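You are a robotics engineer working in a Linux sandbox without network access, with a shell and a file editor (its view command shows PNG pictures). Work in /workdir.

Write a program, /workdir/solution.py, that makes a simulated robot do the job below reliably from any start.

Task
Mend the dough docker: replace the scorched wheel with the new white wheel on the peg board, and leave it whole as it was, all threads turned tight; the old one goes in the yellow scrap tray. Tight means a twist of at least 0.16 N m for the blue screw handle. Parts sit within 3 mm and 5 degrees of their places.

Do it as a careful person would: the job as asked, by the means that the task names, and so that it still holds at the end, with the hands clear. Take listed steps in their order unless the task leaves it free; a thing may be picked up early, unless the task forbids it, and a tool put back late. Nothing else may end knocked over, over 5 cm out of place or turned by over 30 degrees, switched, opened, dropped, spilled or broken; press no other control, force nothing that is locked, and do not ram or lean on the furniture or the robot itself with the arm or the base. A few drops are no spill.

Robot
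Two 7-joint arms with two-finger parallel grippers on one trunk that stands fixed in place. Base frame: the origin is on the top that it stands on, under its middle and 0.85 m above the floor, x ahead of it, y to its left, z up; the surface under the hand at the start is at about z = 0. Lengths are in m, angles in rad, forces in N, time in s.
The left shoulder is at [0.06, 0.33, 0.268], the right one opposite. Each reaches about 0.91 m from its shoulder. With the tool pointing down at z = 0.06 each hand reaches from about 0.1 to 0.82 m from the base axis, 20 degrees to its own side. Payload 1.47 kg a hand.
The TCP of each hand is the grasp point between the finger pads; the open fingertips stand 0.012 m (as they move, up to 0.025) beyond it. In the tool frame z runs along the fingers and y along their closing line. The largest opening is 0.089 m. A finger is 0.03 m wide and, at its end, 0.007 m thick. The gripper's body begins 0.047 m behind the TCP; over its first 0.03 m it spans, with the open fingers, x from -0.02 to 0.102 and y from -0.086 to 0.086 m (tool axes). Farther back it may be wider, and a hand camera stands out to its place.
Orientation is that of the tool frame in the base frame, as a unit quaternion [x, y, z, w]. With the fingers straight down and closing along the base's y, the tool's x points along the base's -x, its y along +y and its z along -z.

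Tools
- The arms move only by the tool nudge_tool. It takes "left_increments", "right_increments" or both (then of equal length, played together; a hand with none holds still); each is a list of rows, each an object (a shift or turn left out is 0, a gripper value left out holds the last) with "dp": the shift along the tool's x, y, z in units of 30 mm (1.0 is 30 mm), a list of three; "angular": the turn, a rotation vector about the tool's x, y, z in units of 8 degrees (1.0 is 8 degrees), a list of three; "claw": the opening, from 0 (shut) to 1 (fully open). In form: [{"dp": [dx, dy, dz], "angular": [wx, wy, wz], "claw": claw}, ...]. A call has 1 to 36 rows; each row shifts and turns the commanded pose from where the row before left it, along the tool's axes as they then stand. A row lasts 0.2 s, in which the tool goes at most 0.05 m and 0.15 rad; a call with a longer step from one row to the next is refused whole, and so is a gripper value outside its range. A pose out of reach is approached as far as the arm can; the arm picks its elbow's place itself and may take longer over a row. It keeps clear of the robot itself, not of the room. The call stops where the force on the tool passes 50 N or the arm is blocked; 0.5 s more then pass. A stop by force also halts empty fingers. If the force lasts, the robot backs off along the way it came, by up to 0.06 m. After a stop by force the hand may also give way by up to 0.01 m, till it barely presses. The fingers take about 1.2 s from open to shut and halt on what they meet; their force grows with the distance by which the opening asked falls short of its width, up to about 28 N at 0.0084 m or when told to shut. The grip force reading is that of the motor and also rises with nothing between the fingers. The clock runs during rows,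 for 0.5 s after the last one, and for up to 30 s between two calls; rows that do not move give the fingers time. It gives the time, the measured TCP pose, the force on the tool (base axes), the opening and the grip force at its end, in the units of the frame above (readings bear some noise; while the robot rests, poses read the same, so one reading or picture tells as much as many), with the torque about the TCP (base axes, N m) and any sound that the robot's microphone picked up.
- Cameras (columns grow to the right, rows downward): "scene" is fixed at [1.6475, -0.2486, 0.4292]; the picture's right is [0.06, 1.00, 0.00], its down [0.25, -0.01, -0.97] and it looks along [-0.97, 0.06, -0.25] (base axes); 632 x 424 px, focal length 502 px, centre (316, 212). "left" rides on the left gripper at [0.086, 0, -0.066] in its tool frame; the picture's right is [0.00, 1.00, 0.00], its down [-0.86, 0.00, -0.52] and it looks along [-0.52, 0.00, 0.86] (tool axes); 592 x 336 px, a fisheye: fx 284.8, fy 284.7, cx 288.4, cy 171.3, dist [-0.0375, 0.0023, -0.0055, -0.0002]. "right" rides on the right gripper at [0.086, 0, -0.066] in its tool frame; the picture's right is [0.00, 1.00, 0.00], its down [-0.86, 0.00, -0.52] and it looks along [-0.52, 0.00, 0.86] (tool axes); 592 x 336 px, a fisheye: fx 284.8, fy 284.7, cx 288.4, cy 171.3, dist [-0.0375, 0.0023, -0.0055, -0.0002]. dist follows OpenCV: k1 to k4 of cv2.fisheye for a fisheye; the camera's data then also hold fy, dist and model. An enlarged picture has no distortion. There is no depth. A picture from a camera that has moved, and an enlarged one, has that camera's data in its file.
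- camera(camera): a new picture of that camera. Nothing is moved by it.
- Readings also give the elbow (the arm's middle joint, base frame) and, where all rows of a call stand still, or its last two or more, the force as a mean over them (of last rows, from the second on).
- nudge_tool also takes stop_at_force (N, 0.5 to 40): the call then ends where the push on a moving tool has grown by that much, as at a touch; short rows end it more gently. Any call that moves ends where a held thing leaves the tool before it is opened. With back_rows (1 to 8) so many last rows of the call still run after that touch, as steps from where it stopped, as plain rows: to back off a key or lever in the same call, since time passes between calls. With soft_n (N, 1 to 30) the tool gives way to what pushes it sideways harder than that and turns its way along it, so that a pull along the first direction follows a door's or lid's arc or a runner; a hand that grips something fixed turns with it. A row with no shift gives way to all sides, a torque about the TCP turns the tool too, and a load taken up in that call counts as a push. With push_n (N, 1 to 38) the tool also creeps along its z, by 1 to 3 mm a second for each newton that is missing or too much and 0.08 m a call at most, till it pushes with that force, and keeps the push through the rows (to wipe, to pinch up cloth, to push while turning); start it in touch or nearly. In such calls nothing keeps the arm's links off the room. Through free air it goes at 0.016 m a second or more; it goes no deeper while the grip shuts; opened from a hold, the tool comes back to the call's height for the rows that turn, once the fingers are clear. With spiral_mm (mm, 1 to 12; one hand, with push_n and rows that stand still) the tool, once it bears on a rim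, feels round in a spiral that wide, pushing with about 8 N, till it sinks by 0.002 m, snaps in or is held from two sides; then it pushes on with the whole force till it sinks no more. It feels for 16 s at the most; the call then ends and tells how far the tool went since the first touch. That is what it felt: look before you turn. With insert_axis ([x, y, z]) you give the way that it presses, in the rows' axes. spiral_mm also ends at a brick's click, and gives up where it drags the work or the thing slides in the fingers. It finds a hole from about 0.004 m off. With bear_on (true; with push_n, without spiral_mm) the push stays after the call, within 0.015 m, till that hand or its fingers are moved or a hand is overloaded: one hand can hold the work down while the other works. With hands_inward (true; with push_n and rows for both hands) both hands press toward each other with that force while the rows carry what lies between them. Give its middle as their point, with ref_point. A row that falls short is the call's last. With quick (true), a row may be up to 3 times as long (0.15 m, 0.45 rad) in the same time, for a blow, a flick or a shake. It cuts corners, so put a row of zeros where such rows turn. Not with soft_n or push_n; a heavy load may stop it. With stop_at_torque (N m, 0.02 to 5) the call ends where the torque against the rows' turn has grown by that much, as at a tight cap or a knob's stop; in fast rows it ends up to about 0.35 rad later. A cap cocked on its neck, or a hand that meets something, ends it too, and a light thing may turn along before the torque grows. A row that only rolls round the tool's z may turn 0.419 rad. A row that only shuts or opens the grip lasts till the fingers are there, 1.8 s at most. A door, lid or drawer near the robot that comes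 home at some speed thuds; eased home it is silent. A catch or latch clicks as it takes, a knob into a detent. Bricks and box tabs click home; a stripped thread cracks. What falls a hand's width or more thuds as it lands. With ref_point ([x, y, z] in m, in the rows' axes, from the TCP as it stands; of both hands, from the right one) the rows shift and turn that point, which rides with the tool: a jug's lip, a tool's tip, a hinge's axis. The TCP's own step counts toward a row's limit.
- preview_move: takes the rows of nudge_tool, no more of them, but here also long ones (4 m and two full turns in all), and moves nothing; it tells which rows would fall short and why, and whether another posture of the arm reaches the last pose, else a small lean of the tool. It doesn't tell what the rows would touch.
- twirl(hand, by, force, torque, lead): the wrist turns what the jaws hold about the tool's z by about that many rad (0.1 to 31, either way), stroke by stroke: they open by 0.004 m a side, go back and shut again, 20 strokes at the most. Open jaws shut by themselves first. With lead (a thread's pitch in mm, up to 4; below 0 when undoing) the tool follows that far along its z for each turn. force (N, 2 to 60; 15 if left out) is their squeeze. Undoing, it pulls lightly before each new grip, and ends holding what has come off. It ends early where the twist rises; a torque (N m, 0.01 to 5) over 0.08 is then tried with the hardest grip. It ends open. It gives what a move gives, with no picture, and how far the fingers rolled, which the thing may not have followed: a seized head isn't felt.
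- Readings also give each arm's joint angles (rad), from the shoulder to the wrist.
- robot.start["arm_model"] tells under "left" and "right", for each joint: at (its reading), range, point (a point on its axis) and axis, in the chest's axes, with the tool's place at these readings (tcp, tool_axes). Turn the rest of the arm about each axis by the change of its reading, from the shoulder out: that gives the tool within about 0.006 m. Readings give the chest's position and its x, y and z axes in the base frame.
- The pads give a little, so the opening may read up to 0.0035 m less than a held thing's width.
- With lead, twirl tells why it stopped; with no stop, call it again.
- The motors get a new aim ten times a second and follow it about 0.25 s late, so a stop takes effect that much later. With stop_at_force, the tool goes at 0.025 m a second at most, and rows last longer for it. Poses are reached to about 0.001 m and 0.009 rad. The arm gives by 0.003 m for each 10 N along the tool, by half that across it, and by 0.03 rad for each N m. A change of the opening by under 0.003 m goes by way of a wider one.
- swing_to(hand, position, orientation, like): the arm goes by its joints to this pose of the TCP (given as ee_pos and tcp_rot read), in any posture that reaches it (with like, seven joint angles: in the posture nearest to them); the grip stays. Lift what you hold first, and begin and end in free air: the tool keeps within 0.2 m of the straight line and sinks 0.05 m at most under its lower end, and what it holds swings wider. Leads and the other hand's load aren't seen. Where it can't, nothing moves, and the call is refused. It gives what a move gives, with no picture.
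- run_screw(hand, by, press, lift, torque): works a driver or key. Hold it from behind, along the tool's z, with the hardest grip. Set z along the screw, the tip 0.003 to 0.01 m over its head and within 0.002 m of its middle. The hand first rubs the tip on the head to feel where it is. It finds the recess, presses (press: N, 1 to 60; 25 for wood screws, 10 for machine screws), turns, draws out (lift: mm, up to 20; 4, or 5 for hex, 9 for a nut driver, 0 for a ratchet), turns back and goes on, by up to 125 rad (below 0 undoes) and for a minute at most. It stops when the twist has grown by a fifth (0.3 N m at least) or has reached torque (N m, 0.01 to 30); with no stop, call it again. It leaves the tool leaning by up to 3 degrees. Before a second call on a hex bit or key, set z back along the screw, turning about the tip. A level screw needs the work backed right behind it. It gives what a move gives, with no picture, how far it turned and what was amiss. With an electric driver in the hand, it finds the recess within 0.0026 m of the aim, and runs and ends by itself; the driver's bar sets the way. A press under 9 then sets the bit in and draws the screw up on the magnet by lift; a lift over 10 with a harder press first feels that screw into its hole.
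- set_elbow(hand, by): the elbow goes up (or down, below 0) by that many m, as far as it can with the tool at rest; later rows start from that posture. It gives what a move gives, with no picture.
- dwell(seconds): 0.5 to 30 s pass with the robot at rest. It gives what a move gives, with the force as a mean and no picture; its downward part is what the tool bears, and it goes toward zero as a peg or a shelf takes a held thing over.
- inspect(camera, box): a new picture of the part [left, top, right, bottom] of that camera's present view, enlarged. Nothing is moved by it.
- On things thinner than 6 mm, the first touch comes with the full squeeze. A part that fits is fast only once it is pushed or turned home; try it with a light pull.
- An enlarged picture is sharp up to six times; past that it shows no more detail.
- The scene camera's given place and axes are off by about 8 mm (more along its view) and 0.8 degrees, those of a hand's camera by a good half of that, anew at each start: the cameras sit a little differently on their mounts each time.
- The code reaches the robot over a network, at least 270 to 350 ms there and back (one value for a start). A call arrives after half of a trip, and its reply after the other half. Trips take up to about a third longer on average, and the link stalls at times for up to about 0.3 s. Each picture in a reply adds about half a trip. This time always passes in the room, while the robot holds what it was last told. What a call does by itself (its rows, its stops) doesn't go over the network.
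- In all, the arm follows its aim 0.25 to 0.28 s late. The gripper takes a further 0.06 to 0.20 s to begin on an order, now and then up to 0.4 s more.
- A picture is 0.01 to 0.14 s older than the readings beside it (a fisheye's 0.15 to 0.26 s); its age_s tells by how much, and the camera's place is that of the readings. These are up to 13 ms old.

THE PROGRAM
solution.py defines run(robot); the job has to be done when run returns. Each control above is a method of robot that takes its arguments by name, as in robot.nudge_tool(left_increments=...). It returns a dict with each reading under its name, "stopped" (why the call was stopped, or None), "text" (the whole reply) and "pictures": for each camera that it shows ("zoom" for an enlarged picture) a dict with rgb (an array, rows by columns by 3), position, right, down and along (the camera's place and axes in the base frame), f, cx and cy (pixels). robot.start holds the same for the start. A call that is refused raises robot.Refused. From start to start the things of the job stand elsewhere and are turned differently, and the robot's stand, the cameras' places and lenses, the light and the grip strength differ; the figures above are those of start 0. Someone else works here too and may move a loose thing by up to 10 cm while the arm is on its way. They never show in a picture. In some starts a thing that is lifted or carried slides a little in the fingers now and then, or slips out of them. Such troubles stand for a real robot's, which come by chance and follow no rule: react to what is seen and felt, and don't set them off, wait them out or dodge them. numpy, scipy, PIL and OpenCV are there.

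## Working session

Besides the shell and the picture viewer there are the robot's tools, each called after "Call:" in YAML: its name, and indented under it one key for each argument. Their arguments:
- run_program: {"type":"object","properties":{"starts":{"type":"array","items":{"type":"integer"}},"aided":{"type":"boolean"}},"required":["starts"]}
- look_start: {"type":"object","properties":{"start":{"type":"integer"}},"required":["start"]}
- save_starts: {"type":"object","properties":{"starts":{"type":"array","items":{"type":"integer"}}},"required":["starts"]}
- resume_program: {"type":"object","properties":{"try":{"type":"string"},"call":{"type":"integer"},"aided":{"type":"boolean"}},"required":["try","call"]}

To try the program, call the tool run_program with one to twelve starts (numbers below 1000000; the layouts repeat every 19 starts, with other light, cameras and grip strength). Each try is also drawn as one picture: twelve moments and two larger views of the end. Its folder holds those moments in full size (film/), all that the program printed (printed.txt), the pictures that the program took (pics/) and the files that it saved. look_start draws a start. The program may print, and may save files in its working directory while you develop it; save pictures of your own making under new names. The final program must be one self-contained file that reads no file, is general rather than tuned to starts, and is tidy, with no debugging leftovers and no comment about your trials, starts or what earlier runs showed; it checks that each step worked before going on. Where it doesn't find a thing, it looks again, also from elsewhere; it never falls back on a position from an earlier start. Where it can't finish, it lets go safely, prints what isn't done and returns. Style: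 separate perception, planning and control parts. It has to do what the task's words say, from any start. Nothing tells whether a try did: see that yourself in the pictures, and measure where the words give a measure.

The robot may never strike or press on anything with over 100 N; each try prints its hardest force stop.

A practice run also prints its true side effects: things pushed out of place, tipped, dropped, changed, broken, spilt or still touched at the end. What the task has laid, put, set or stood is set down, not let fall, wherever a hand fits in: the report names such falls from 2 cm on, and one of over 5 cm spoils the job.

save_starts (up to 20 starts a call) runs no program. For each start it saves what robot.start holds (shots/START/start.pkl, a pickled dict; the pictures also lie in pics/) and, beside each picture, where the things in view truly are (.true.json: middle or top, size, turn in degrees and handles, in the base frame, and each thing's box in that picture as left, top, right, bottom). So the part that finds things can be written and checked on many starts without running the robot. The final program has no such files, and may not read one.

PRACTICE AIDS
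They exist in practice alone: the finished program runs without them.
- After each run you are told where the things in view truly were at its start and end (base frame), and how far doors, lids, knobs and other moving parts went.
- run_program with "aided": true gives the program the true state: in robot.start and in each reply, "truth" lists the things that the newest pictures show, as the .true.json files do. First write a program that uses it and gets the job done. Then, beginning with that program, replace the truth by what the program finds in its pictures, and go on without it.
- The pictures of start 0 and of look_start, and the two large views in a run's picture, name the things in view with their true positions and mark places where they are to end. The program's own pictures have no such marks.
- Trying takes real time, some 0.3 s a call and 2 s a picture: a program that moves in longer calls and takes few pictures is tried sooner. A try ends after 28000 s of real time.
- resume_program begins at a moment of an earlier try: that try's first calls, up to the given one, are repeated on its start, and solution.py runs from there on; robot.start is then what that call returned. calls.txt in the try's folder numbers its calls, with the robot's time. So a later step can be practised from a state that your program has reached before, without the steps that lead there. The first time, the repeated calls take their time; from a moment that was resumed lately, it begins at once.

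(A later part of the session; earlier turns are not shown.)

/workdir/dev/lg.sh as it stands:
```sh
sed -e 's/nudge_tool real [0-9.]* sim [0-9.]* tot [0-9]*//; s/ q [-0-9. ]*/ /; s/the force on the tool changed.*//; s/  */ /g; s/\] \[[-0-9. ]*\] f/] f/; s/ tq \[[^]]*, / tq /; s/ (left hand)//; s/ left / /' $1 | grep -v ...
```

Call:
run_program:
  starts: [19,20,21,22,23,24,25,26]
  aided: true

```text
start 19: the program ran to its end; ended at 408 s after 180 calls; force stops 0; side effects: none; picture: runs/010_start19/film.png
truly, at the start (base frame, m): white wheel middle [0.537, -0.014, 0.105], turned 135.0 degrees; red spacer middle [0.537, -0.014, 0.118], turned 135.0 degrees; white wheel middle [0.537, -0.014, 0.131], turned 135.0 degrees; red spacer middle [0.537, -0.014, 0.144], turned 135.0 degrees; white wheel middle [0.537, -0.014, 0.157], turned 135.0 degrees; red spacer middle [0.537, -0.014, 0.169], turned 135.0 degrees; white wheel middle [0.403, 0.084, 0.027], turned 137.0 degrees; red spacer middle [0.537, -0.014, 0.195], turned 135.0 degrees; white wheel middle [0.537, -0.014, 0.208], turned 135.0 degrees; steel collar middle [0.537, -0.014, 0.221], turned 135.0 degrees; blue screw handle middle [0.537, -0.014, 0.267], turned 135.0 degrees; scorched wheel middle [0.537, -0.014, 0.182], turned 135.0 degrees; docker scrap top [0.672, -0.163, 0.004], turned 135.0 degrees
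truly, at the end (base frame, m): white wheel middle [0.538, -0.014, 0.105], turned 137.0 degrees; red spacer middle [0.538, -0.014, 0.118], turned 137.0 degrees; white wheel middle [0.538, -0.014, 0.131], turned 137.0 degrees; red spacer middle [0.538, -0.014, 0.144], turned 137.0 degrees; white wheel middle [0.538, -0.014, 0.157], turned 137.0 degrees; red spacer middle [0.538, -0.014, 0.17], turned 137.0 degrees; white wheel middle [0.403, 0.084, 0.027], turned 137.0 degrees; red spacer middle [0.49, 0.119, 0.006], turned 152.0 degrees; white wheel middle [0.38, 0.189, 0.007], turned 150.0 degrees; steel collar middle [0.269, 0.04, 0.006], turned 122.0 degrees; blue screw handle middle [0.35, -0.09, 0.037], turned -180.0 degrees; scorched wheel middle [0.538, -0.014, 0.183], turned 137.0 degrees; docker scrap top [0.672, -0.163, 0.004], turned 135.0 degrees
Trying again: the white wheel slipped out of the left hand.
Trying again: there is no wheel on top of the stack.
Trying again: there is no wheel on top of the stack.
Trying again: there is no wheel on top of the stack.
Trying again: there is no wheel on top of the stack.
Trying again: there is no wheel on top of the stack.
Trying again: there is no wheel on top of the stack.
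Trying again: there is no wheel on top of the stack.
Trying again: there is no wheel on top of the stack.
Trying again: there is no wheel on top of the stack.
Trying again: there is no wheel on top of the stack.
Stopped: the white wheel gives too much trouble. Not done: taking off the parts above the scorched wheel; putting the scorched wheel in the tray; putting the new wheel and the other rings on; screwing the handle tight.
180 calls, 1155 s

start 20: the program ran to its end; ended at 695 s after 322 calls; force stops 0; side effects: none; picture: runs/010_start20/film.png
truly, at the start (base frame, m): white wheel middle [0.537, -0.014, 0.105], turned 135.0 degrees; red spacer middle [0.537, -0.014, 0.118], turned 135.0 degrees; white wheel middle [0.537, -0.014, 0.131], turned 135.0 degrees; red spacer middle [0.537, -0.014, 0.144], turned 135.0 degrees; white wheel middle [0.537, -0.014, 0.157], turned 135.0 degrees; red spacer middle [0.537, -0.014, 0.169], turned 135.0 degrees; white wheel middle [0.473, 0.081, 0.027], turned 124.0 degrees; red spacer middle [0.537, -0.014, 0.195], turned 135.0 degrees; white wheel middle [0.537, -0.014, 0.208], turned 135.0 degrees; steel collar middle [0.537, -0.014, 0.221], turned 135.0 degrees; blue screw handle middle [0.537, -0.014, 0.267], turned 135.0 degrees; scorched wheel middle [0.537, -0.014, 0.182], turned 135.0 degrees; docker scrap top [0.672, -0.163, 0.004], turned 135.0 degrees
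truly, at the end (base frame, m): white wheel middle [0.538, -0.014, 0.105], turned 132.0 degrees; red spacer middle [0.538, -0.014, 0.118], turned 132.0 degrees; white wheel middle [0.538, -0.014, 0.131], turned 132.0 degrees; red spacer middle [0.538, -0.014, 0.144], turned 132.0 degrees; white wheel middle [0.538, -0.014, 0.157], turned 132.0 degrees; red spacer middle [0.538, -0.014, 0.169], turned 132.0 degrees; white wheel middle [0.537, -0.014, 0.182], turned 103.0 degrees; red spacer middle [0.537, -0.014, 0.195], turned 133.0 degrees; white wheel middle [0.537, -0.014, 0.208], turned 133.0 degrees; steel collar middle [0.537, -0.014, 0.221], turned 134.0 degrees; blue screw handle middle [0.537, -0.014, 0.267], turned 16.0 degrees; scorched wheel middle [0.667, -0.158, 0.011], turned 119.0 degrees; docker scrap top [0.672, -0.163, 0.004], turned 135.0 degrees
Trying again: there is no wheel on top of the stack.
The docker is mended.
322 calls, 2327 s

start 21: the program ran to its end; ended at 668 s after 308 calls; force stops 0; side effects: none; picture: runs/010_start21/film.png
truly, at the start (base frame, m): white wheel middle [0.608, 0.057, 0.105], turned 135.0 degrees; red spacer middle [0.608, 0.057, 0.118], turned 135.0 degrees; white wheel middle [0.608, 0.057, 0.131], turned 135.0 degrees; red spacer middle [0.608, 0.057, 0.144], turned 135.0 degrees; white wheel middle [0.608, 0.057, 0.157], turned 135.0 degrees; red spacer middle [0.608, 0.057, 0.169], turned 135.0 degrees; white wheel middle [0.44, 0.122, 0.027], turned 132.0 degrees; red spacer middle [0.608, 0.057, 0.195], turned 135.0 degrees; white wheel middle [0.608, 0.057, 0.208], turned 135.0 degrees; steel collar middle [0.608, 0.057, 0.221], turned 135.0 degrees; blue screw handle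 middle [0.608, 0.057, 0.267], turned 135.0 degrees; scorched wheel middle [0.608, 0.057, 0.182], turned 135.0 degrees; docker scrap top [0.742, -0.092, 0.004], turned 135.0 degrees
truly, at the end (base frame, m): white wheel middle [0.608, 0.056, 0.105], turned 132.0 degrees; red spacer middle [0.608, 0.056, 0.118], turned 132.0 degrees; white wheel middle [0.608, 0.056, 0.131], turned 132.0 degrees; red spacer middle [0.608, 0.056, 0.144], turned 132.0 degrees; white wheel middle [0.608, 0.056, 0.157], turned 132.0 degrees; red spacer middle [0.608, 0.056, 0.169], turned 132.0 degrees; white wheel middle [0.608, 0.057, 0.182], turned 132.0 degrees; red spacer middle [0.608, 0.057, 0.195], turned 132.0 degrees; white wheel middle [0.608, 0.057, 0.208], turned 133.0 degrees; steel collar middle [0.608, 0.057, 0.221], turned 132.0 degrees; blue screw handle middle [0.608, 0.057, 0.267], turned 15.0 degrees; scorched wheel middle [0.739, -0.093, 0.011], turned 120.0 degrees; docker scrap top [0.742, -0.093, 0.004], turned 135.0 degrees; syrup jug middle [0.163, -0.445, 0.05], turned -25.0 degrees
The docker is mended.
308 calls, 2220 s

start 22: the program ran to its end; ended at 675 s after 300 calls; force stops 0; side effects: none; picture: runs/010_start22/film.png
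truly, at the start (base frame, m): white wheel middle [0.431, 0.021, 0.105], turned 135.0 degrees; red spacer middle [0.431, 0.021, 0.118], turned 135.0 degrees; white wheel middle [0.431, 0.021, 0.131], turned 135.0 degrees; red spacer middle [0.431, 0.021, 0.144], turned 135.0 degrees; white wheel middle [0.431, 0.021, 0.157], turned 135.0 degrees; red spacer middle [0.431, 0.021, 0.169], turned 135.0 degrees; white wheel middle [0.316, 0.076, 0.027], turned 142.0 degrees; red spacer middle [0.431, 0.021, 0.195], turned 135.0 degrees; white wheel middle [0.431, 0.021, 0.208], turned 135.0 degrees; steel collar middle [0.431, 0.021, 0.221], turned 135.0 degrees; blue screw handle middle [0.431, 0.021, 0.267], turned 135.0 degrees; scorched wheel middle [0.431, 0.021, 0.182], turned 135.0 degrees; docker scrap top [0.566, -0.127, 0.004], turned 135.0 degrees; docker spindle middle [0.431, 0.021, 0.128], turned 135.0 degrees
truly, at the end (base frame, m): white wheel middle [0.431, 0.021, 0.105], turned 132.0 degrees; red spacer middle [0.431, 0.021, 0.118], turned 132.0 degrees; white wheel middle [0.431, 0.021, 0.131], turned 132.0 degrees; red spacer middle [0.431, 0.021, 0.144], turned 132.0 degrees; white wheel middle [0.431, 0.021, 0.157], turned 132.0 degrees; red spacer middle [0.431, 0.021, 0.169], turned 132.0 degrees; white wheel middle [0.431, 0.022, 0.182], turned 132.0 degrees; red spacer middle [0.432, 0.021, 0.195], turned 117.0 degrees; white wheel middle [0.432, 0.021, 0.208], turned 132.0 degrees; steel collar middle [0.432, 0.021, 0.221], turned 118.0 degrees; blue screw handle middle [0.431, 0.021, 0.267], turned 12.0 degrees; scorched wheel middle [0.566, -0.127, 0.011], turned 120.0 degrees; docker scrap top [0.566, -0.127, 0.004], turned 135.0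 degrees; tapered steel bowl middle [0.431, -0.445, 0.031], turned 135.0 degrees
The docker is mended.
300 calls, 2299 s

start 23: the program ran to its end; ended at 694 s after 301 calls; force stops 0; side effects: none; picture: runs/010_start23/film.png
truly, at the start (base frame, m): white wheel middle [0.608, 0.057, 0.105], turned 135.0 degrees; red spacer middle [0.608, 0.057, 0.118], turned 135.0 degrees; white wheel middle [0.608, 0.057, 0.131], turned 135.0 degrees; red spacer middle [0.608, 0.057, 0.144], turned 135.0 degrees; white wheel middle [0.608, 0.057, 0.157], turned 135.0 degrees; red spacer middle [0.608, 0.057, 0.169], turned 135.0 degrees; white wheel middle [0.396, 0.099, 0.027], turned 118.0 degrees; red spacer middle [0.608, 0.057, 0.195], turned 135.0 degrees; white wheel middle [0.608, 0.057, 0.208], turned 135.0 degrees; steel collar middle [0.608, 0.057, 0.221], turned 135.0 degrees; blue screw handle middle [0.608, 0.057, 0.267], turned 135.0 degrees; scorched wheel middle [0.608, 0.057, 0.182], turned 135.0 degrees; docker scrap top [0.742, -0.092, 0.004], turned 135.0 degrees; pastry brush middle [0.41, -0.156, 0.005], turned 147.0 degrees
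truly, at the end (base frame, m): white wheel middle [0.608, 0.056, 0.105], turned 132.0 degrees; red spacer middle [0.608, 0.056, 0.118], turned 132.0 degrees; white wheel middle [0.608, 0.056, 0.131], turned 132.0 degrees; red spacer middle [0.608, 0.056, 0.144], turned 132.0 degrees; white wheel middle [0.608, 0.056, 0.157], turned 132.0 degrees; red spacer middle [0.608, 0.056, 0.169], turned 132.0 degrees; white wheel middle [0.609, 0.057, 0.182], turned 132.0 degrees; red spacer middle [0.608, 0.057, 0.195], turned 149.0 degrees; white wheel middle [0.609, 0.057, 0.208], turned 133.0 degrees; steel collar middle [0.608, 0.057, 0.221], turned 134.0 degrees; blue screw handle middle [0.608, 0.057, 0.267], turned 15.0 degrees; scorched wheel middle [0.743, -0.093, 0.011], turned 123.0 degrees; docker scrap top [0.742, -0.092, 0.004], turned 135.0 degrees; syrup jug middle [0.163, -0.445, 0.05], turned -25.0 degrees
The docker is mended.
301 calls, 2414 s

start 24: the program ran to its end; ended at 677 s after 300 calls; force stops 0; side effects: none; picture: runs/010_start24/film.png
truly, at the start (base frame, m): white wheel middle [0.431, 0.021, 0.105], turned 135.0 degrees; red spacer middle [0.431, 0.021, 0.118], turned 135.0 degrees; white wheel middle [0.431, 0.021, 0.131], turned 135.0 degrees; red spacer middle [0.431, 0.021, 0.144], turned 135.0 degrees; white wheel middle [0.431, 0.021, 0.157], turned 135.0 degrees; red spacer middle [0.431, 0.021, 0.169], turned 135.0 degrees; white wheel middle [0.317, 0.128, 0.027], turned 116.0 degrees; red spacer middle [0.431, 0.021, 0.195], turned 135.0 degrees; white wheel middle [0.431, 0.021, 0.208], turned 135.0 degrees; steel collar middle [0.431, 0.021, 0.221], turned 135.0 degrees; blue screw handle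 middle [0.431, 0.021, 0.267], turned 135.0 degrees; scorched wheel middle [0.431, 0.021, 0.182], turned 135.0 degrees; docker scrap top [0.566, -0.127, 0.004], turned 135.0 degrees; docker spindle middle [0.431, 0.021, 0.128], turned 135.0 degrees; peg board middle [0.317, 0.128, 0.015], turned 116.0 degrees
truly, at the end (base frame, m): white wheel middle [0.431, 0.021, 0.105], turned 132.0 degrees; red spacer middle [0.431, 0.021, 0.118], turned 132.0 degrees; white wheel middle [0.431, 0.021, 0.131], turned 132.0 degrees; red spacer middle [0.431, 0.021, 0.144], turned 132.0 degrees; white wheel middle [0.431, 0.021, 0.157], turned 132.0 degrees; red spacer middle [0.431, 0.021, 0.169], turned 132.0 degrees; white wheel middle [0.431, 0.021, 0.182], turned 102.0 degrees; red spacer middle [0.432, 0.021, 0.195], turned 117.0 degrees; white wheel middle [0.431, 0.022, 0.208], turned 103.0 degrees; steel collar middle [0.431, 0.022, 0.221], turned 117.0 degrees; blue screw handle middle [0.431, 0.021, 0.267], turned 13.0 degrees; scorched wheel middle [0.563, -0.125, 0.011], turned -120.0 degrees; docker scrap top [0.566, -0.127, 0.004], turned 135.0 degrees; tapered steel bowl middle [0.431, -0.445, 0.031], turned 135.0 degrees
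Trying again: the fingers met something on their way to the spacer.
The docker is mended.
300 calls, 2233 s

start 25: the program ran to its end; ended at 715 s after 326 calls; force stops 0; side effects: none; picture: runs/010_start25/film.png
truly, at the start (base frame, m): white wheel middle [0.467, -0.014, 0.105], turned 135.0 degrees; white wheel middle [0.467, -0.014, 0.131], turned 135.0 degrees; white wheel middle [0.467, -0.014, 0.157], turned 135.0 degrees; white wheel middle [0.281, -0.001, 0.027], turned 99.0 degrees; white wheel middle [0.467, -0.014, 0.208], turned 135.0 degrees; steel collar middle [0.467, -0.014, 0.221], turned 135.0 degrees; blue screw handle middle [0.467, -0.014, 0.267], turned 135.0 degrees; scorched wheel middle [0.467, -0.014, 0.182], turned 135.0 degrees; docker scrap top [0.601, -0.163, 0.004], turned 135.0 degrees; docker spindle middle [0.467, -0.014, 0.128], turned 135.0 degrees
truly, at the end (base frame, m): white wheel middle [0.467, -0.014, 0.105], turned 132.0 degrees; red spacer middle [0.467, -0.014, 0.118], turned 132.0 degrees; white wheel middle [0.467, -0.014, 0.131], turned 132.0 degrees; red spacer middle [0.467, -0.014, 0.144], turned 132.0 degrees; white wheel middle [0.467, -0.014, 0.157], turned 132.0 degrees; red spacer middle [0.467, -0.014, 0.169], turned 132.0 degrees; white wheel middle [0.467, -0.014, 0.182], turned 102.0 degrees; red spacer middle [0.467, -0.014, 0.195], turned 117.0 degrees; white wheel middle [0.467, -0.015, 0.208], turned 132.0 degrees; steel collar middle [0.467, -0.014, 0.221], turned 132.0 degrees; blue screw handle middle [0.467, -0.014, 0.267], turned 18.0 degrees; scorched wheel middle [0.601, -0.16, 0.011], turned 120.0 degrees; docker scrap top [0.601, -0.163, 0.004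], turned 135.0 degrees; pastry brush middle [0.269, -0.226, 0.005], turned 147.0 degrees
Trying again: the collar slipped out of the left hand.
Trying again: the white wheel is not where it was.
The docker is mended.
326 calls, 2312 s

start 26: the program ran to its end; ended at 512 s after 223 calls; force stops 0; side effects: docker spacer4 on the floor; picture: runs/010_start26/film.png
truly, at the start (base frame, m): white wheel middle [0.431, 0.021, 0.105], turned 135.0 degrees; red spacer middle [0.431, 0.021, 0.118], turned 135.0 degrees; white wheel middle [0.431, 0.021, 0.131], turned 135.0 degrees; red spacer middle [0.431, 0.021, 0.144], turned 135.0 degrees; white wheel middle [0.431, 0.021, 0.157], turned 135.0 degrees; red spacer middle [0.431, 0.021, 0.169], turned 135.0 degrees; white wheel middle [0.26, 0.209, 0.027], turned 118.0 degrees; red spacer middle [0.431, 0.021, 0.195], turned 135.0 degrees; white wheel middle [0.431, 0.021, 0.208], turned 135.0 degrees; steel collar middle [0.431, 0.021, 0.221], turned 135.0 degrees; blue screw handle middle [0.431, 0.021, 0.267], turned 135.0 degrees; scorched wheel middle [0.431, 0.021, 0.182], turned 135.0 degrees; docker scrap top [0.566, -0.127, 0.004], turned 135.0 degrees; docker spindle middle [0.431, 0.021, 0.128], turned 135.0 degrees
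truly, at the end (base frame, m): white wheel middle [0.431, 0.021, 0.105], turned 137.0 degrees; red spacer middle [0.431, 0.021, 0.118], turned 137.0 degrees; white wheel middle [0.431, 0.021, 0.131], turned 137.0 degrees; red spacer middle [0.431, 0.021, 0.144], turned 137.0 degrees; white wheel middle [0.431, 0.021, 0.157], turned 137.0 degrees; red spacer middle [0.431, 0.021, 0.17], turned 137.0 degrees; white wheel middle [0.432, 0.021, 0.183], turned 107.0 degrees; red spacer middle [0.245, 0.37, -0.844], turned -124.0 degrees; white wheel middle [0.299, 0.1, 0.007], turned 135.0 degrees; steel collar middle [0.37, -0.118, 0.006], turned 107.0 degrees; blue screw handle middle [0.24, -0.04, 0.037], turned 165.0 degrees; scorched wheel middle [0.561, -0.122, 0.011], turned 119.0 degrees; docker scrap top [0.566, -0.127, 0.004], turned 135.0 degrees; tapered steel bowl middle [0.431, -0.445, 0.031], turned 135.0 degrees
Trying again: there is no wheel on top of the stack.
Trying again: the spacer slipped out of the left hand.
Trying again: there is no free way for the hand.
Trying again: there is no free way for the hand.
Trying again: there is no free way for the hand.
Trying again: there is no free way for the hand.
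Trying again: there is no free way for the hand.
Trying again: there is no free way for the hand.
Trying again: there is no free way for the hand.
Trying again: there is no free way for the hand.
Trying again: there is no free way for the hand.
Stopped: the spacer gives too much trouble. Not done: putting the new wheel and the other rings on; screwing the handle tight.
While letting go: there is no free way for the hand.
223 calls, 1365 s
```

```bash
cd /workdir; ls runs/010_start21; cut -c1-200 runs/010_start21/log.txt | sed -e 's/ q [-0-9. ]*$//' | head -150
```

```text
calls.txt
film
film.png
log.txt
pics
printed.txt
rec.pkl
solution.py
== survey
    sightings 4.3s ['scrap tray q 0.45 p 0.7218 -0.0822 0.0127 tilt 0.0 yaw 136 ']
    see_upright 4.3s ['scrap tray q 0.45 p 0.7218 -0.0822 0.0127 tilt 0.0 yaw 136 ', 'scrap tray q 0.44 p 0.7207 -0.0801 0.0127 tilt 0.0 yaw 134 ']
    sightings 5.3s ['scrap tray q 0.90 p 0.7324 -0.0931 0.0134 tilt 0.0 yaw 134 ']
    see_upright 5.3s ['scrap tray q 0.90 p 0.7324 -0.0931 0.0134 tilt 0.0 yaw 134 ', 'scrap tray q 0.87 p 0.7322 -0.0900 0.0125 tilt 0.0 yaw 136 ']
    see_upright 0.6s ['handle q 0.82 p 0.5946 0.0604 0.2667 tilt 0.0 yaw 29 err -13.4 3.4 -0.3 yaw 14 ttilt 0', 'handle q 0.82 p 0.5947 0.0604 0.2667 tilt 0.0 yaw 29 err -13.3 3.4 -0.3 yaw 14 ttilt 0'
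== stretch
[1] 32/12 r stretch.swing n0 p 0.2602 -0.3596 0.4300 y-63 p-0 w 0.0889 f -0.6 0.1 -1.2 tz -0.01
== stretch
[2] 35/14 l stretch.swing n0 p 0.4842 0.0117 0.4300 y53 p-0 w 0.0884 f 0.3 0.4 0.4 tz 0.01
[3] 47/22 l cross.follow n34 p 0.5951 0.0625 0.3471 y-72 p0 w 0.0884 f 0.2 0.0 -0.1 tz -0.01
[4] inspect {'camera': 'left', 'box': [203, 97, 365, 259]}
[5] 53/25 l survey.measure_docker n6 p 0.5940 0.0612 0.3476 y-162 p-0 w 0.0884 f 0.2 0.3 -0.2 tz 0.00
[6] inspect {'camera': 'left', 'box': [206, 94, 368, 256]}
[7] 59/27 l survey.measure_docker n6 p 0.5938 0.0610 0.3470 y108 p-0 w 0.0884 f -0.2 -0.2 0.2 tz -0.02
[8] inspect {'camera': 'left', 'box': [205, 94, 367, 256]}
[9] 64/30 l survey.measure_docker n6 p 0.5943 0.0610 0.3472 y18 p0 w 0.0884 f 0.0 -0.1 0.1 tz 0.01
[10] inspect {'camera': 'left', 'box': [202, 93, 366, 257]}
    calibrated 9.9s handle q 0.88 p 0.6075 0.0571 0.2665 tilt 0.1 yaw 15 err -0.5 0.1 -0.5 yaw 0 ttilt 0 cam 2.3 2.2 -6.1 -0.02 -0.26 -0.06
[11] 102/42 l cross.follow n8 p 0.4182 0.0642 0.4041 y30 p-20 w 0.0884 f -0.5 0.2 0.1 tz 0.01
[12] camera {'camera': 'left'}
[13] 109/47 l cross.follow n15 p 0.3335 0.0848 0.4034 y120 p-20 w 0.0884 f -0.2 0.1 0.0 tz 0.01
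[14] camera {'camera': 'left'}
    see_upright 5.5s ['white wheel q 0.79 p 0.4384 0.1212 0.0275 tilt 0.0 yaw 12 err -1.6 -0.8 0.5 yaw 0 ttilt 0', 'white wheel q 0.77 p 0.4381 0.1214 0.0277 tilt 0.0 yaw 12 err -1.9 -0.6 0.7 yaw 0 tt
== move handle left
== take handle
[15] 126/55 l take.open n1 p 0.3335 0.0848 0.4034 y120 p-20 w 0.0465 f -0.1 -0.1 -0.1 tz 0.01
[16] 130/58 l cross.follow n11 p 0.6078 0.0561 0.3432 y135 p0 w 0.0465 f 0.2 0.6 0.3 tz -0.02
[17] inspect {'camera': 'left', 'box': [208, 102, 356, 250]}
    see_on_spindle 0.2s handle q 0.92 p 0.6075 0.0572 0.2666 tilt 0.0 yaw 15 err -0.5 0.2 -0.4 yaw 0 ttilt 0
    see_again 0.2s handle q 0.92 p 0.6075 0.0572 0.2666 tilt 0.0 yaw 15 err -0.5 0.2 -0.4 yaw 0 ttilt 0
[18] 137/62 l take.feel n11 p 0.6067 0.0600 0.2939 y135 p-0 w 0.0465 f -1.0 0.5 -0.5 tz 0.01
[19] 139/63 l settle.follow n3 p 0.6077 0.0571 0.2916 y135 p-0 w 0.0465 f 0.2 -0.0 0.2 tz 0.00
[20] 147/65 l take.grip n1 p 0.6076 0.0571 0.2916 y135 p-0 w 0.0261 f 0.2 -0.1 0.2 tz 0.00
== unscrew
[21] 172/67 l unscrew.stroke n8 p 0.6073 0.0565 0.2924 y-54 p0 w 0.0261 f 1.8 -0.4 1.1 tz -0.07
[22] 181/68 l regrip.open n1 p 0.6072 0.0565 0.2923 y-54 p-0 w 0.0465 f 0.6 -0.2 -0.2 tz 0.01
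[23] 185/72 l unscrew.regrip n14 p 0.6070 0.0558 0.2921 y6 p0 w 0.0465 f 0.0 -0.1 -0.5 tz 0.00
[24] 186/74 l settle.follow n3 p 0.6075 0.0582 0.2930 y6 p0 w 0.0465 f -0.1 -0.2 0.1 tz -0.02
[25] 188/75 l settle.follow n3 p 0.6083 0.0564 0.2919 y6 p0 w 0.0465 f -0.1 -0.0 -0.2 tz -0.02
[26] 194/77 l regrip.grip n1 p 0.6083 0.0564 0.2919 y6 p0 w 0.0260 f 0.0 -0.2 0.1 tz 0.02
[27] 230/80 l unscrew.stroke n13 p 0.6080 0.0565 0.2931 y-60 p-0 w 0.0260 f -0.1 -0.7 -2.8 tz -0.03
[28] 242/81 l regrip.open n1 p 0.6081 0.0565 0.2942 y-60 p-0 w 0.0458 f 0.0 0.0 -0.7 tz -0.01
[29] 249/85 l unscrew.regrip n14 p 0.6076 0.0558 0.2940 y-0 p0 w 0.0458 f -0.8 -0.3 0.2 tz -0.01
[30] 251/86 l settle.follow n3 p 0.6075 0.0571 0.2924 y-0 p-0 w 0.0458 f 0.0 0.3 -0.0 tz 0.03
[31] 262/88 l regrip.grip n1 p 0.6075 0.0569 0.2924 y-0 p-0 w 0.0258 f 0.1 -0.2 0.0 tz -0.05
[32] 325/92 l unscrew.stroke n14 p 0.6078 0.0577 0.2934 y-61 p0 w 0.0258 f -0.8 -1.3 0.5 tz 0.00
[33] 333/93 l regrip.open n1 p 0.6079 0.0578 0.2934 y-62 p0 w 0.0462 f -0.1 -0.3 -0.1 tz 0.01
[34] 337/97 l unscrew.regrip n14 p 0.6080 0.0581 0.2935 y-2 p-0 w 0.0462 f 0.8 -0.9 0.4 tz -0.04
[35] 343/98 l regrip.grip n1 p 0.6083 0.0578 0.2933 y-2 p-0 w 0.0260 f 0.2 -0.6 -0.1 tz -0.03
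[36] 385/102 l unscrew.stroke n14 p 0.6073 0.0578 0.2944 y-61 p0 w 0.0260 f 0.2 -0.5 -0.2 tz 0.00
[37] 393/103 l regrip.open n1 p 0.6077 0.0580 0.2944 y-61 p-0 w 0.0463 f 0.1 -0.4 0.0 tz 0.01
[38] 397/107 l unscrew.regrip n14 p 0.6083 0.0577 0.2953 y-1 p0 w 0.0463 f 0.0 -0.5 -0.2 tz -0.03
[39] 399/108 l settle.follow n3 p 0.6074 0.0573 0.2942 y-1 p-0 w 0.0463 f -0.1 0.0 0.0 tz 0.02
[40] 405/110 l regrip.grip n1 p 0.6074 0.0573 0.2942 y-1 p-0 w 0.0262 f 0.1 -0.1 0.0 tz -0.03
[41] 450/114 l unscrew.stroke n14 p 0.6075 0.0573 0.2952 y-61 p0 w 0.0262 f 0.9 0.2 0.5 tz 0.01
[42] 461/115 l regrip.open n1 p 0.6071 0.0575 0.2951 y-61 p-0 w 0.0461 f 0.2 -0.1 -0.1 tz -0.01
[43] 466/119 l unscrew.regrip n14 p 0.6070 0.0574 0.2948 y-2 p-0 w 0.0461 f 0.6 0.2 -0.7 tz 0.01
[44] 474/120 l regrip.grip n1 p 0.6070 0.0572 0.2950 y-1 p-0 w 0.0260 f 0.2 -0.2 -0.1 tz -0.01
[45] 516/124 l unscrew.stroke n14 p 0.6073 0.0574 0.2961 y-61 p0 w 0.0260 f 1.9 0.0 -2.6 tz 0.00
[46] 524/125 l regrip.open n1 p 0.6065 0.0576 0.2982 y-61 p-0 w 0.0456 f -0.2 -0.1 -0.9 tz 0.00
[47] 527/129 l unscrew.regrip n14 p 0.6075 0.0568 0.2972 y-1 p-0 w 0.0456 f -0.1 -0.1 0.1 tz -0.02
[48] 534/131 l regrip.grip n1 p 0.6075 0.0569 0.2970 y-1 p-0 w 0.0257 f -0.0 -0.2 0.0 tz -0.03
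[49] 588/134 l unscrew.stroke n14 p 0.6074 0.0572 0.2983 y-61 p-0 w 0.0257 f 1.5 0.8 -0.7 tz -0.01
[50] 601/136 l regrip.open n1 p 0.6067 0.0575 0.2994 y-61 p-0 w 0.0462 f 0.3 0.1 -0.6 tz 0.03
[51] 608/140 l unscrew.regrip n14 p 0.6068 0.0576 0.2989 y-2 p-0 w 0.0462 f 0.2 -0.5 -0.3 tz 0.02
[52] 619/141 l regrip.grip n1 p 0.6065 0.0574 0.2986 y-1 p-0 w 0.0261 f -0.1 -0.1 -0.1 tz 0.00
[53] 675/145 l unscrew.stroke n14 p 0.6076 0.0573 0.3001 y-61 p-0 w 0.0261 f 0.5 -1.2 -1.0 tz -0.01
[54] 691/147 l is_held_down.feel n8 p 0.6074 0.0568 0.3073 y-61 p-0 w 0.0261 f -0.1 0.7 -0.6 tz 0.00
[55] 694/149 l is_held_down.weight n4 p 0.6074 0.0568 0.3073 y-61 p-0 w 0.0261 f -0.3 0.2 -0.7 tz 0.03
[56] 698/151 l take.feel n8 p 0.6076 0.0578 0.3432 y-61 p-0 w 0.0261 f -0.1 0.1 -0.3 tz 0.02
== park left left
[57] 704/155 l cross.follow n14 p 0.4308 -0.0405 0.1400 y-120 p0 w 0.0261 f -0.0 0.1 -1.0 tz -0.02
[58] inspect {'camera': 'left', 'box': [180, 134, 382, 336]}
    see_in_hand 0.2s handle q 0.81 p -0.0005 0.0006 0.0250 tilt 1.2 yaw 60 err -0.3 0.9 0.2 yaw 0 ttilt 0 slid 0.6 0.6 0.5
[59] camera {'camera': 'left'}
    is_bare_below 0.0s True
[60] 711/158 l settle.follow n5 p 0.4277 -0.0388 0.0865 y-120 p-1 w 0.0261 f -0.1 0.1 -0.9 tz 0.00
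[61] 713/159 l settle.follow n3 p 0.4301 -0.0396 0.0869 y-120 p-1 w 0.0261 f 0.1 0.0 -0.8 tz 0.02
[62] 717/161 l lower.feel n5 p 0.4299 -0.0401 0.0667 y-120 p-0 w 0.0261 f -0.1 1.3 -1.4 tz -0.01
[63] 721/163 l lower.feel n10 p 0.4295 -0.0402 0.0626 y-120 p-1 w 0.0261 f -0.4 0.3 0.3 tz -0.01 q 0.5 0.4 0.3 2.0 -0.2 0.7 2.0 STOP row 7  the force on the tool chang 
[64] 723/165 l release.open n1 p 0.4286 -0.0403 0.0626 y-120 p-1 w 0.0457 f 0.0 -0.0 0.3 tz 0.04
[65] 726/167 l rise.follow n5 p 0.4307 -0.0405 0.1391 y-120 p-1 w 0.0457 f -0.0 0.1 0.0 tz 0.00
[66] inspect {'camera': 'left', 'box': [219, 94, 345, 220]}
    see_upright 0.2s 
    see_again 0.2s handle q 0.92 p 0.4280 -0.0401 0.0366 tilt 0.0 yaw 60 err -1.0 0.9 -0.4 yaw 1 ttilt 0
== move collar left
== take collar
[67] 731/169 l take.open n1 p 0.4306 -0.0405 0.1389 y-120 p-1 w 0.0500 f 0.0 -0.2 0.1 tz 0.00
[68] 736/173 l cross.follow n13 p 0.6038 0.0575 0.2942 y-105 p-0 w 0.0500 f 0.2 0.1 0.1 tz -0.01
[69] inspect {'camera': 'left', 'box': [239, 118, 343, 222]}
    see_on_spindle 0.2s collar q 0.73 p 0.6075 0.0571 0.2211 tilt 0.0 yaw 0 err -0.5 0.1 0.1 yaw -136 ttilt 0
    see_again 0.2s collar q 0.73 p 0.6075 0.0571 0.2211 tilt 0.0 yaw -0 err -0.5 0.1 0.1 yaw -136 ttilt 0
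[70] 741/175 l settle.follow n3 p 0.6084 0.0577 0.2932 y-105 p-0 w 0.0500 f -0.2 -0.1 0.0 tz 0.01
[71] 745/178 l take.feel n11 p 0.6085 0.0553 0.2408 y-105 p-0 w 0.0500 f 0.1 0.5 -1.0 tz -0.02
[72] 747/179 l settle.follow n3 p 0.6076 0.0579 0.2412 y-105 p-0 w 0.0500 f 0.1 0.1 -0.5 tz 0.00
[73] 750/181 l settle.follow n3 p 0.6071 0.0570 0.2421 y-105 p0 w 0.0500 f -0.4 -0.1 0.0 tz -0.02
[74] 751/182 l settle.follow n3 p 0.6071 0.0570 0.2421 y-105 p0 w 0.0500 f 0.1 0.3 -0.1 tz -0.02
[75] 753/184 l settle.follow n3 p 0.6081 0.0575 0.2413 y-105 p-0 w 0.0500 f 0.1 -0.1 0.1 tz -0.01
[76] 761/185 l take.grip n1 p 0.6081 0.0575 0.2416 y-105 p-0 w 0.0336 f 0.4 0.1 0.4 tz -0.01
[77] 774/188 l take.feel n11 p 0.6086 0.0557 0.2940 y-105 p-0 w 0.0336 f -0.7 0.2 -0.8 tz 0.02
== park left left
[78] 782/192 l cross.follow n13 p 0.5300 0.1902 0.1000 y-90 p-0 w 0.0336 f 0.2 -0.2 -0.9 tz -0.02
[79] inspect {'camera': 'left', 'box': [217, 166, 347, 296]}
    see_in_hand 0.2s collar q 0.65 p -0.0001 0.0007 0.0201 tilt 1.0 yaw 15 err -0.6 0.2 0.6 yaw -136 ttilt 0 slid 0.5 0.7 -0.3
[80] camera {'camera': 'left'}
    is_bare_below 0.0s True
[81] 793/195 l settle.follow n5 p 0.5304 0.1919 0.0508 y-90 p0 w 0.0336 f 0.1 -0.2 -0.8 tz 0.00
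[82] 797/197 l settle.follow n3 p 0.5291 0.1900 0.0517 y-90 p-0 w 0.0336 f -0.0 0.1 -0.4 tz -0.02
[83] 801/198 l lower.feel n5 p 0.5276 0.1907 0.0340 y-90 p-0 w 0.0336 f -0.6 -0.1 -0.5 tz 0.02
[84] 806/201 l lower.feel n13 p 0.5295 0.1897 0.0263 y-90 p-0 w 0.0336 f 0.5 0.0 0.5 tz 0.00 q 0.3 0.4 0.0 2.2 -0.0 0.6 1.9 STOP row 10 the force on the tool chang 
[85] 810/203 l release.open n1 p 0.5295 0.1897 0.0263 y-90 p-0 w 0.0502 f -0.1 -0.1 0.1 tz 0.01
[86] 813/204 l rise.follow n5 p 0.5280 0.1901 0.0995 y-90 p-0 w 0.0502 f -0.5 -0.2 0.2 tz -0.01
[87] inspect {'camera': 'left', 'box': [241, 109, 335, 203]}
    see_upright 0.2s 
    see_again 0.2s collar q 0.87 p 0.5285 0.1895 0.0059 tilt 0.0 yaw 0 err -0.5 0.5 -0.1 yaw -151 ttilt 0
== examine white wheel
[88] 818/206 l examine.open n1 p 0.5280 0.1902 0.0993 y-90 p-0 w 0.0719 f 0.2 -0.0 0.0 tz 0.00
[89] 825/210 l cross.follow n14 p 0.6090 0.0573 0.2907 y-90 p-0 w 0.0719 f 0.1 -0.1 0.1 tz 0.00
[90] inspect {'camera': 'left', 'box': [225, 105, 337, 217]}
    see_on_spindle 0.3s white wheel q 0.68 p 0.6076 0.0575 0.2088 tilt 0.0 yaw 16 err -0.4 0.5 0.8 yaw 0 ttilt 0
    see_on_spindle 0.0s scorched wheel q 0.00 p 0.6075 0.0571 0.2061 tilt 0.0 yaw 0 err -0.5 0.1 24.1 yaw 14 ttilt 0
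== move white wheel left
== take white wheel
[91] inspect {'camera': 'left', 'box': [215, 95, 347, 227]}
    see_on_spindle 0.3s white wheel q 0.67 p 0.6076 0.0574 0.2086 tilt 0.0 yaw 16 err -0.4 0.4 0.6 yaw 0 ttilt 0
    see_again 0.3s white wheel q 0.67 p 0.6076 0.0574 0.2086 tilt 0.0 yaw 16 err -0.4 0.4 0.6 yaw 0 ttilt 0
[92] 835/214 l settle.follow n3 p 0.6075 0.0574 0.2893 y-89 p-0 w 0.0719 f 0.0 -0.2 -0.3 tz -0.01
[93] 839/217 l take.feel n13 p 0.6080 0.0573 0.2264 y-89 p-0 w 0.0719 f 0.6 0.1 -0.5 tz 0.01
[94] 842/218 l settle.follow n3 p 0.6068 0.0563 0.2252 y-89 p-0 w 0.0719 f 0.1 0.2 0.2 tz 0.02
[95] 844/220 l settle.follow n3 p 0.6075 0.0581 0.2265 y-88 p0 w 0.0719 f 0.2 -0.2 0.1 tz 0.00
[96] 847/221 l settle.follow n3 p 0.6073 0.0572 0.2256 y-89 p0 w 0.0719 f -0.2 0.1 0.1 tz 0.01
[97] 859/223 l take.grip n1 p 0.6074 0.0572 0.2257 y-89 p0 w 0.0540 f -0.1 -0.1 0.1 tz 0.03
[98] 874/227 l take.feel n13 p 0.6077 0.0578 0.2880 y-89 p-0 w 0.0540 f -0.2 -0.7 0.4 tz -0.01
== park left left
[99] 881/231 l cross.follow n15 p 0.4587 0.2377 0.0991 y-90 p-0 w 0.0540 f -0.2 0.2 -0.6 tz 0.02
[100] inspect {'camera': 'left', 'box': [192, 140, 372, 320]}
    see_in_hand 0.2s white wheel q 0.62 p 0.0005 0.0007 0.0168 tilt 0.0 yaw 15 err -0.7 0.7 0.3 yaw 0 ttilt 0 slid 0.3 0.7 -0.3
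[101] camera {'camera': 'left'}
    is_bare_below 0.0s True
[102] 890/234 l settle.follow n5 p 0.4603 0.2413 0.0492 y-90 p0 w 0.0540 f 0.3 0.1 -0.4 tz 0.03
[103] 893/236 l settle.follow n3 p 0.4591 0.2392 0.0491 y-90 p-0 w 0.0540 f 0.1 -0.3 -0.2 tz 0.06
[104] 895/238 l lower.feel n5 p 0.4588 0.2401 0.0298 y-90 p0 w 0.0540 f -0.4 0.4 0.6 tz -0.01
[105] 898/240 l lower.feel n11 p 0.4596 0.2394 0.0245 y-90 p0 w 0.0540 f 0.2 0.0 -0.2 tz 0.00 q 0.2 0.2 -0.0 2.5 0.0 0.5 1.8 STOP row 7  the force on the tool chang 
[106] 900/241 l release.open n1 p 0.4596 0.2394 0.0244 y-90 p0 w 0.0718 f 0.1 -0.0 0.1 tz -0.02
[107] 902/243 l rise.follow n5 p 0.4595 0.2382 0.0998 y-90 p0 w 0.0718 f -0.6 0.3 0.4 tz 0.00
[108] inspect {'camera': 'left', 'box': [224, 88, 348, 212]}
    see_upright 0.2s 
    see_again 0.2s white wheel q 0.84 p 0.4592 0.2399 0.0071 tilt 0.0 yaw 15 err -0.8 0.9 0.1 yaw 0 ttilt 0
== move spacer left
```

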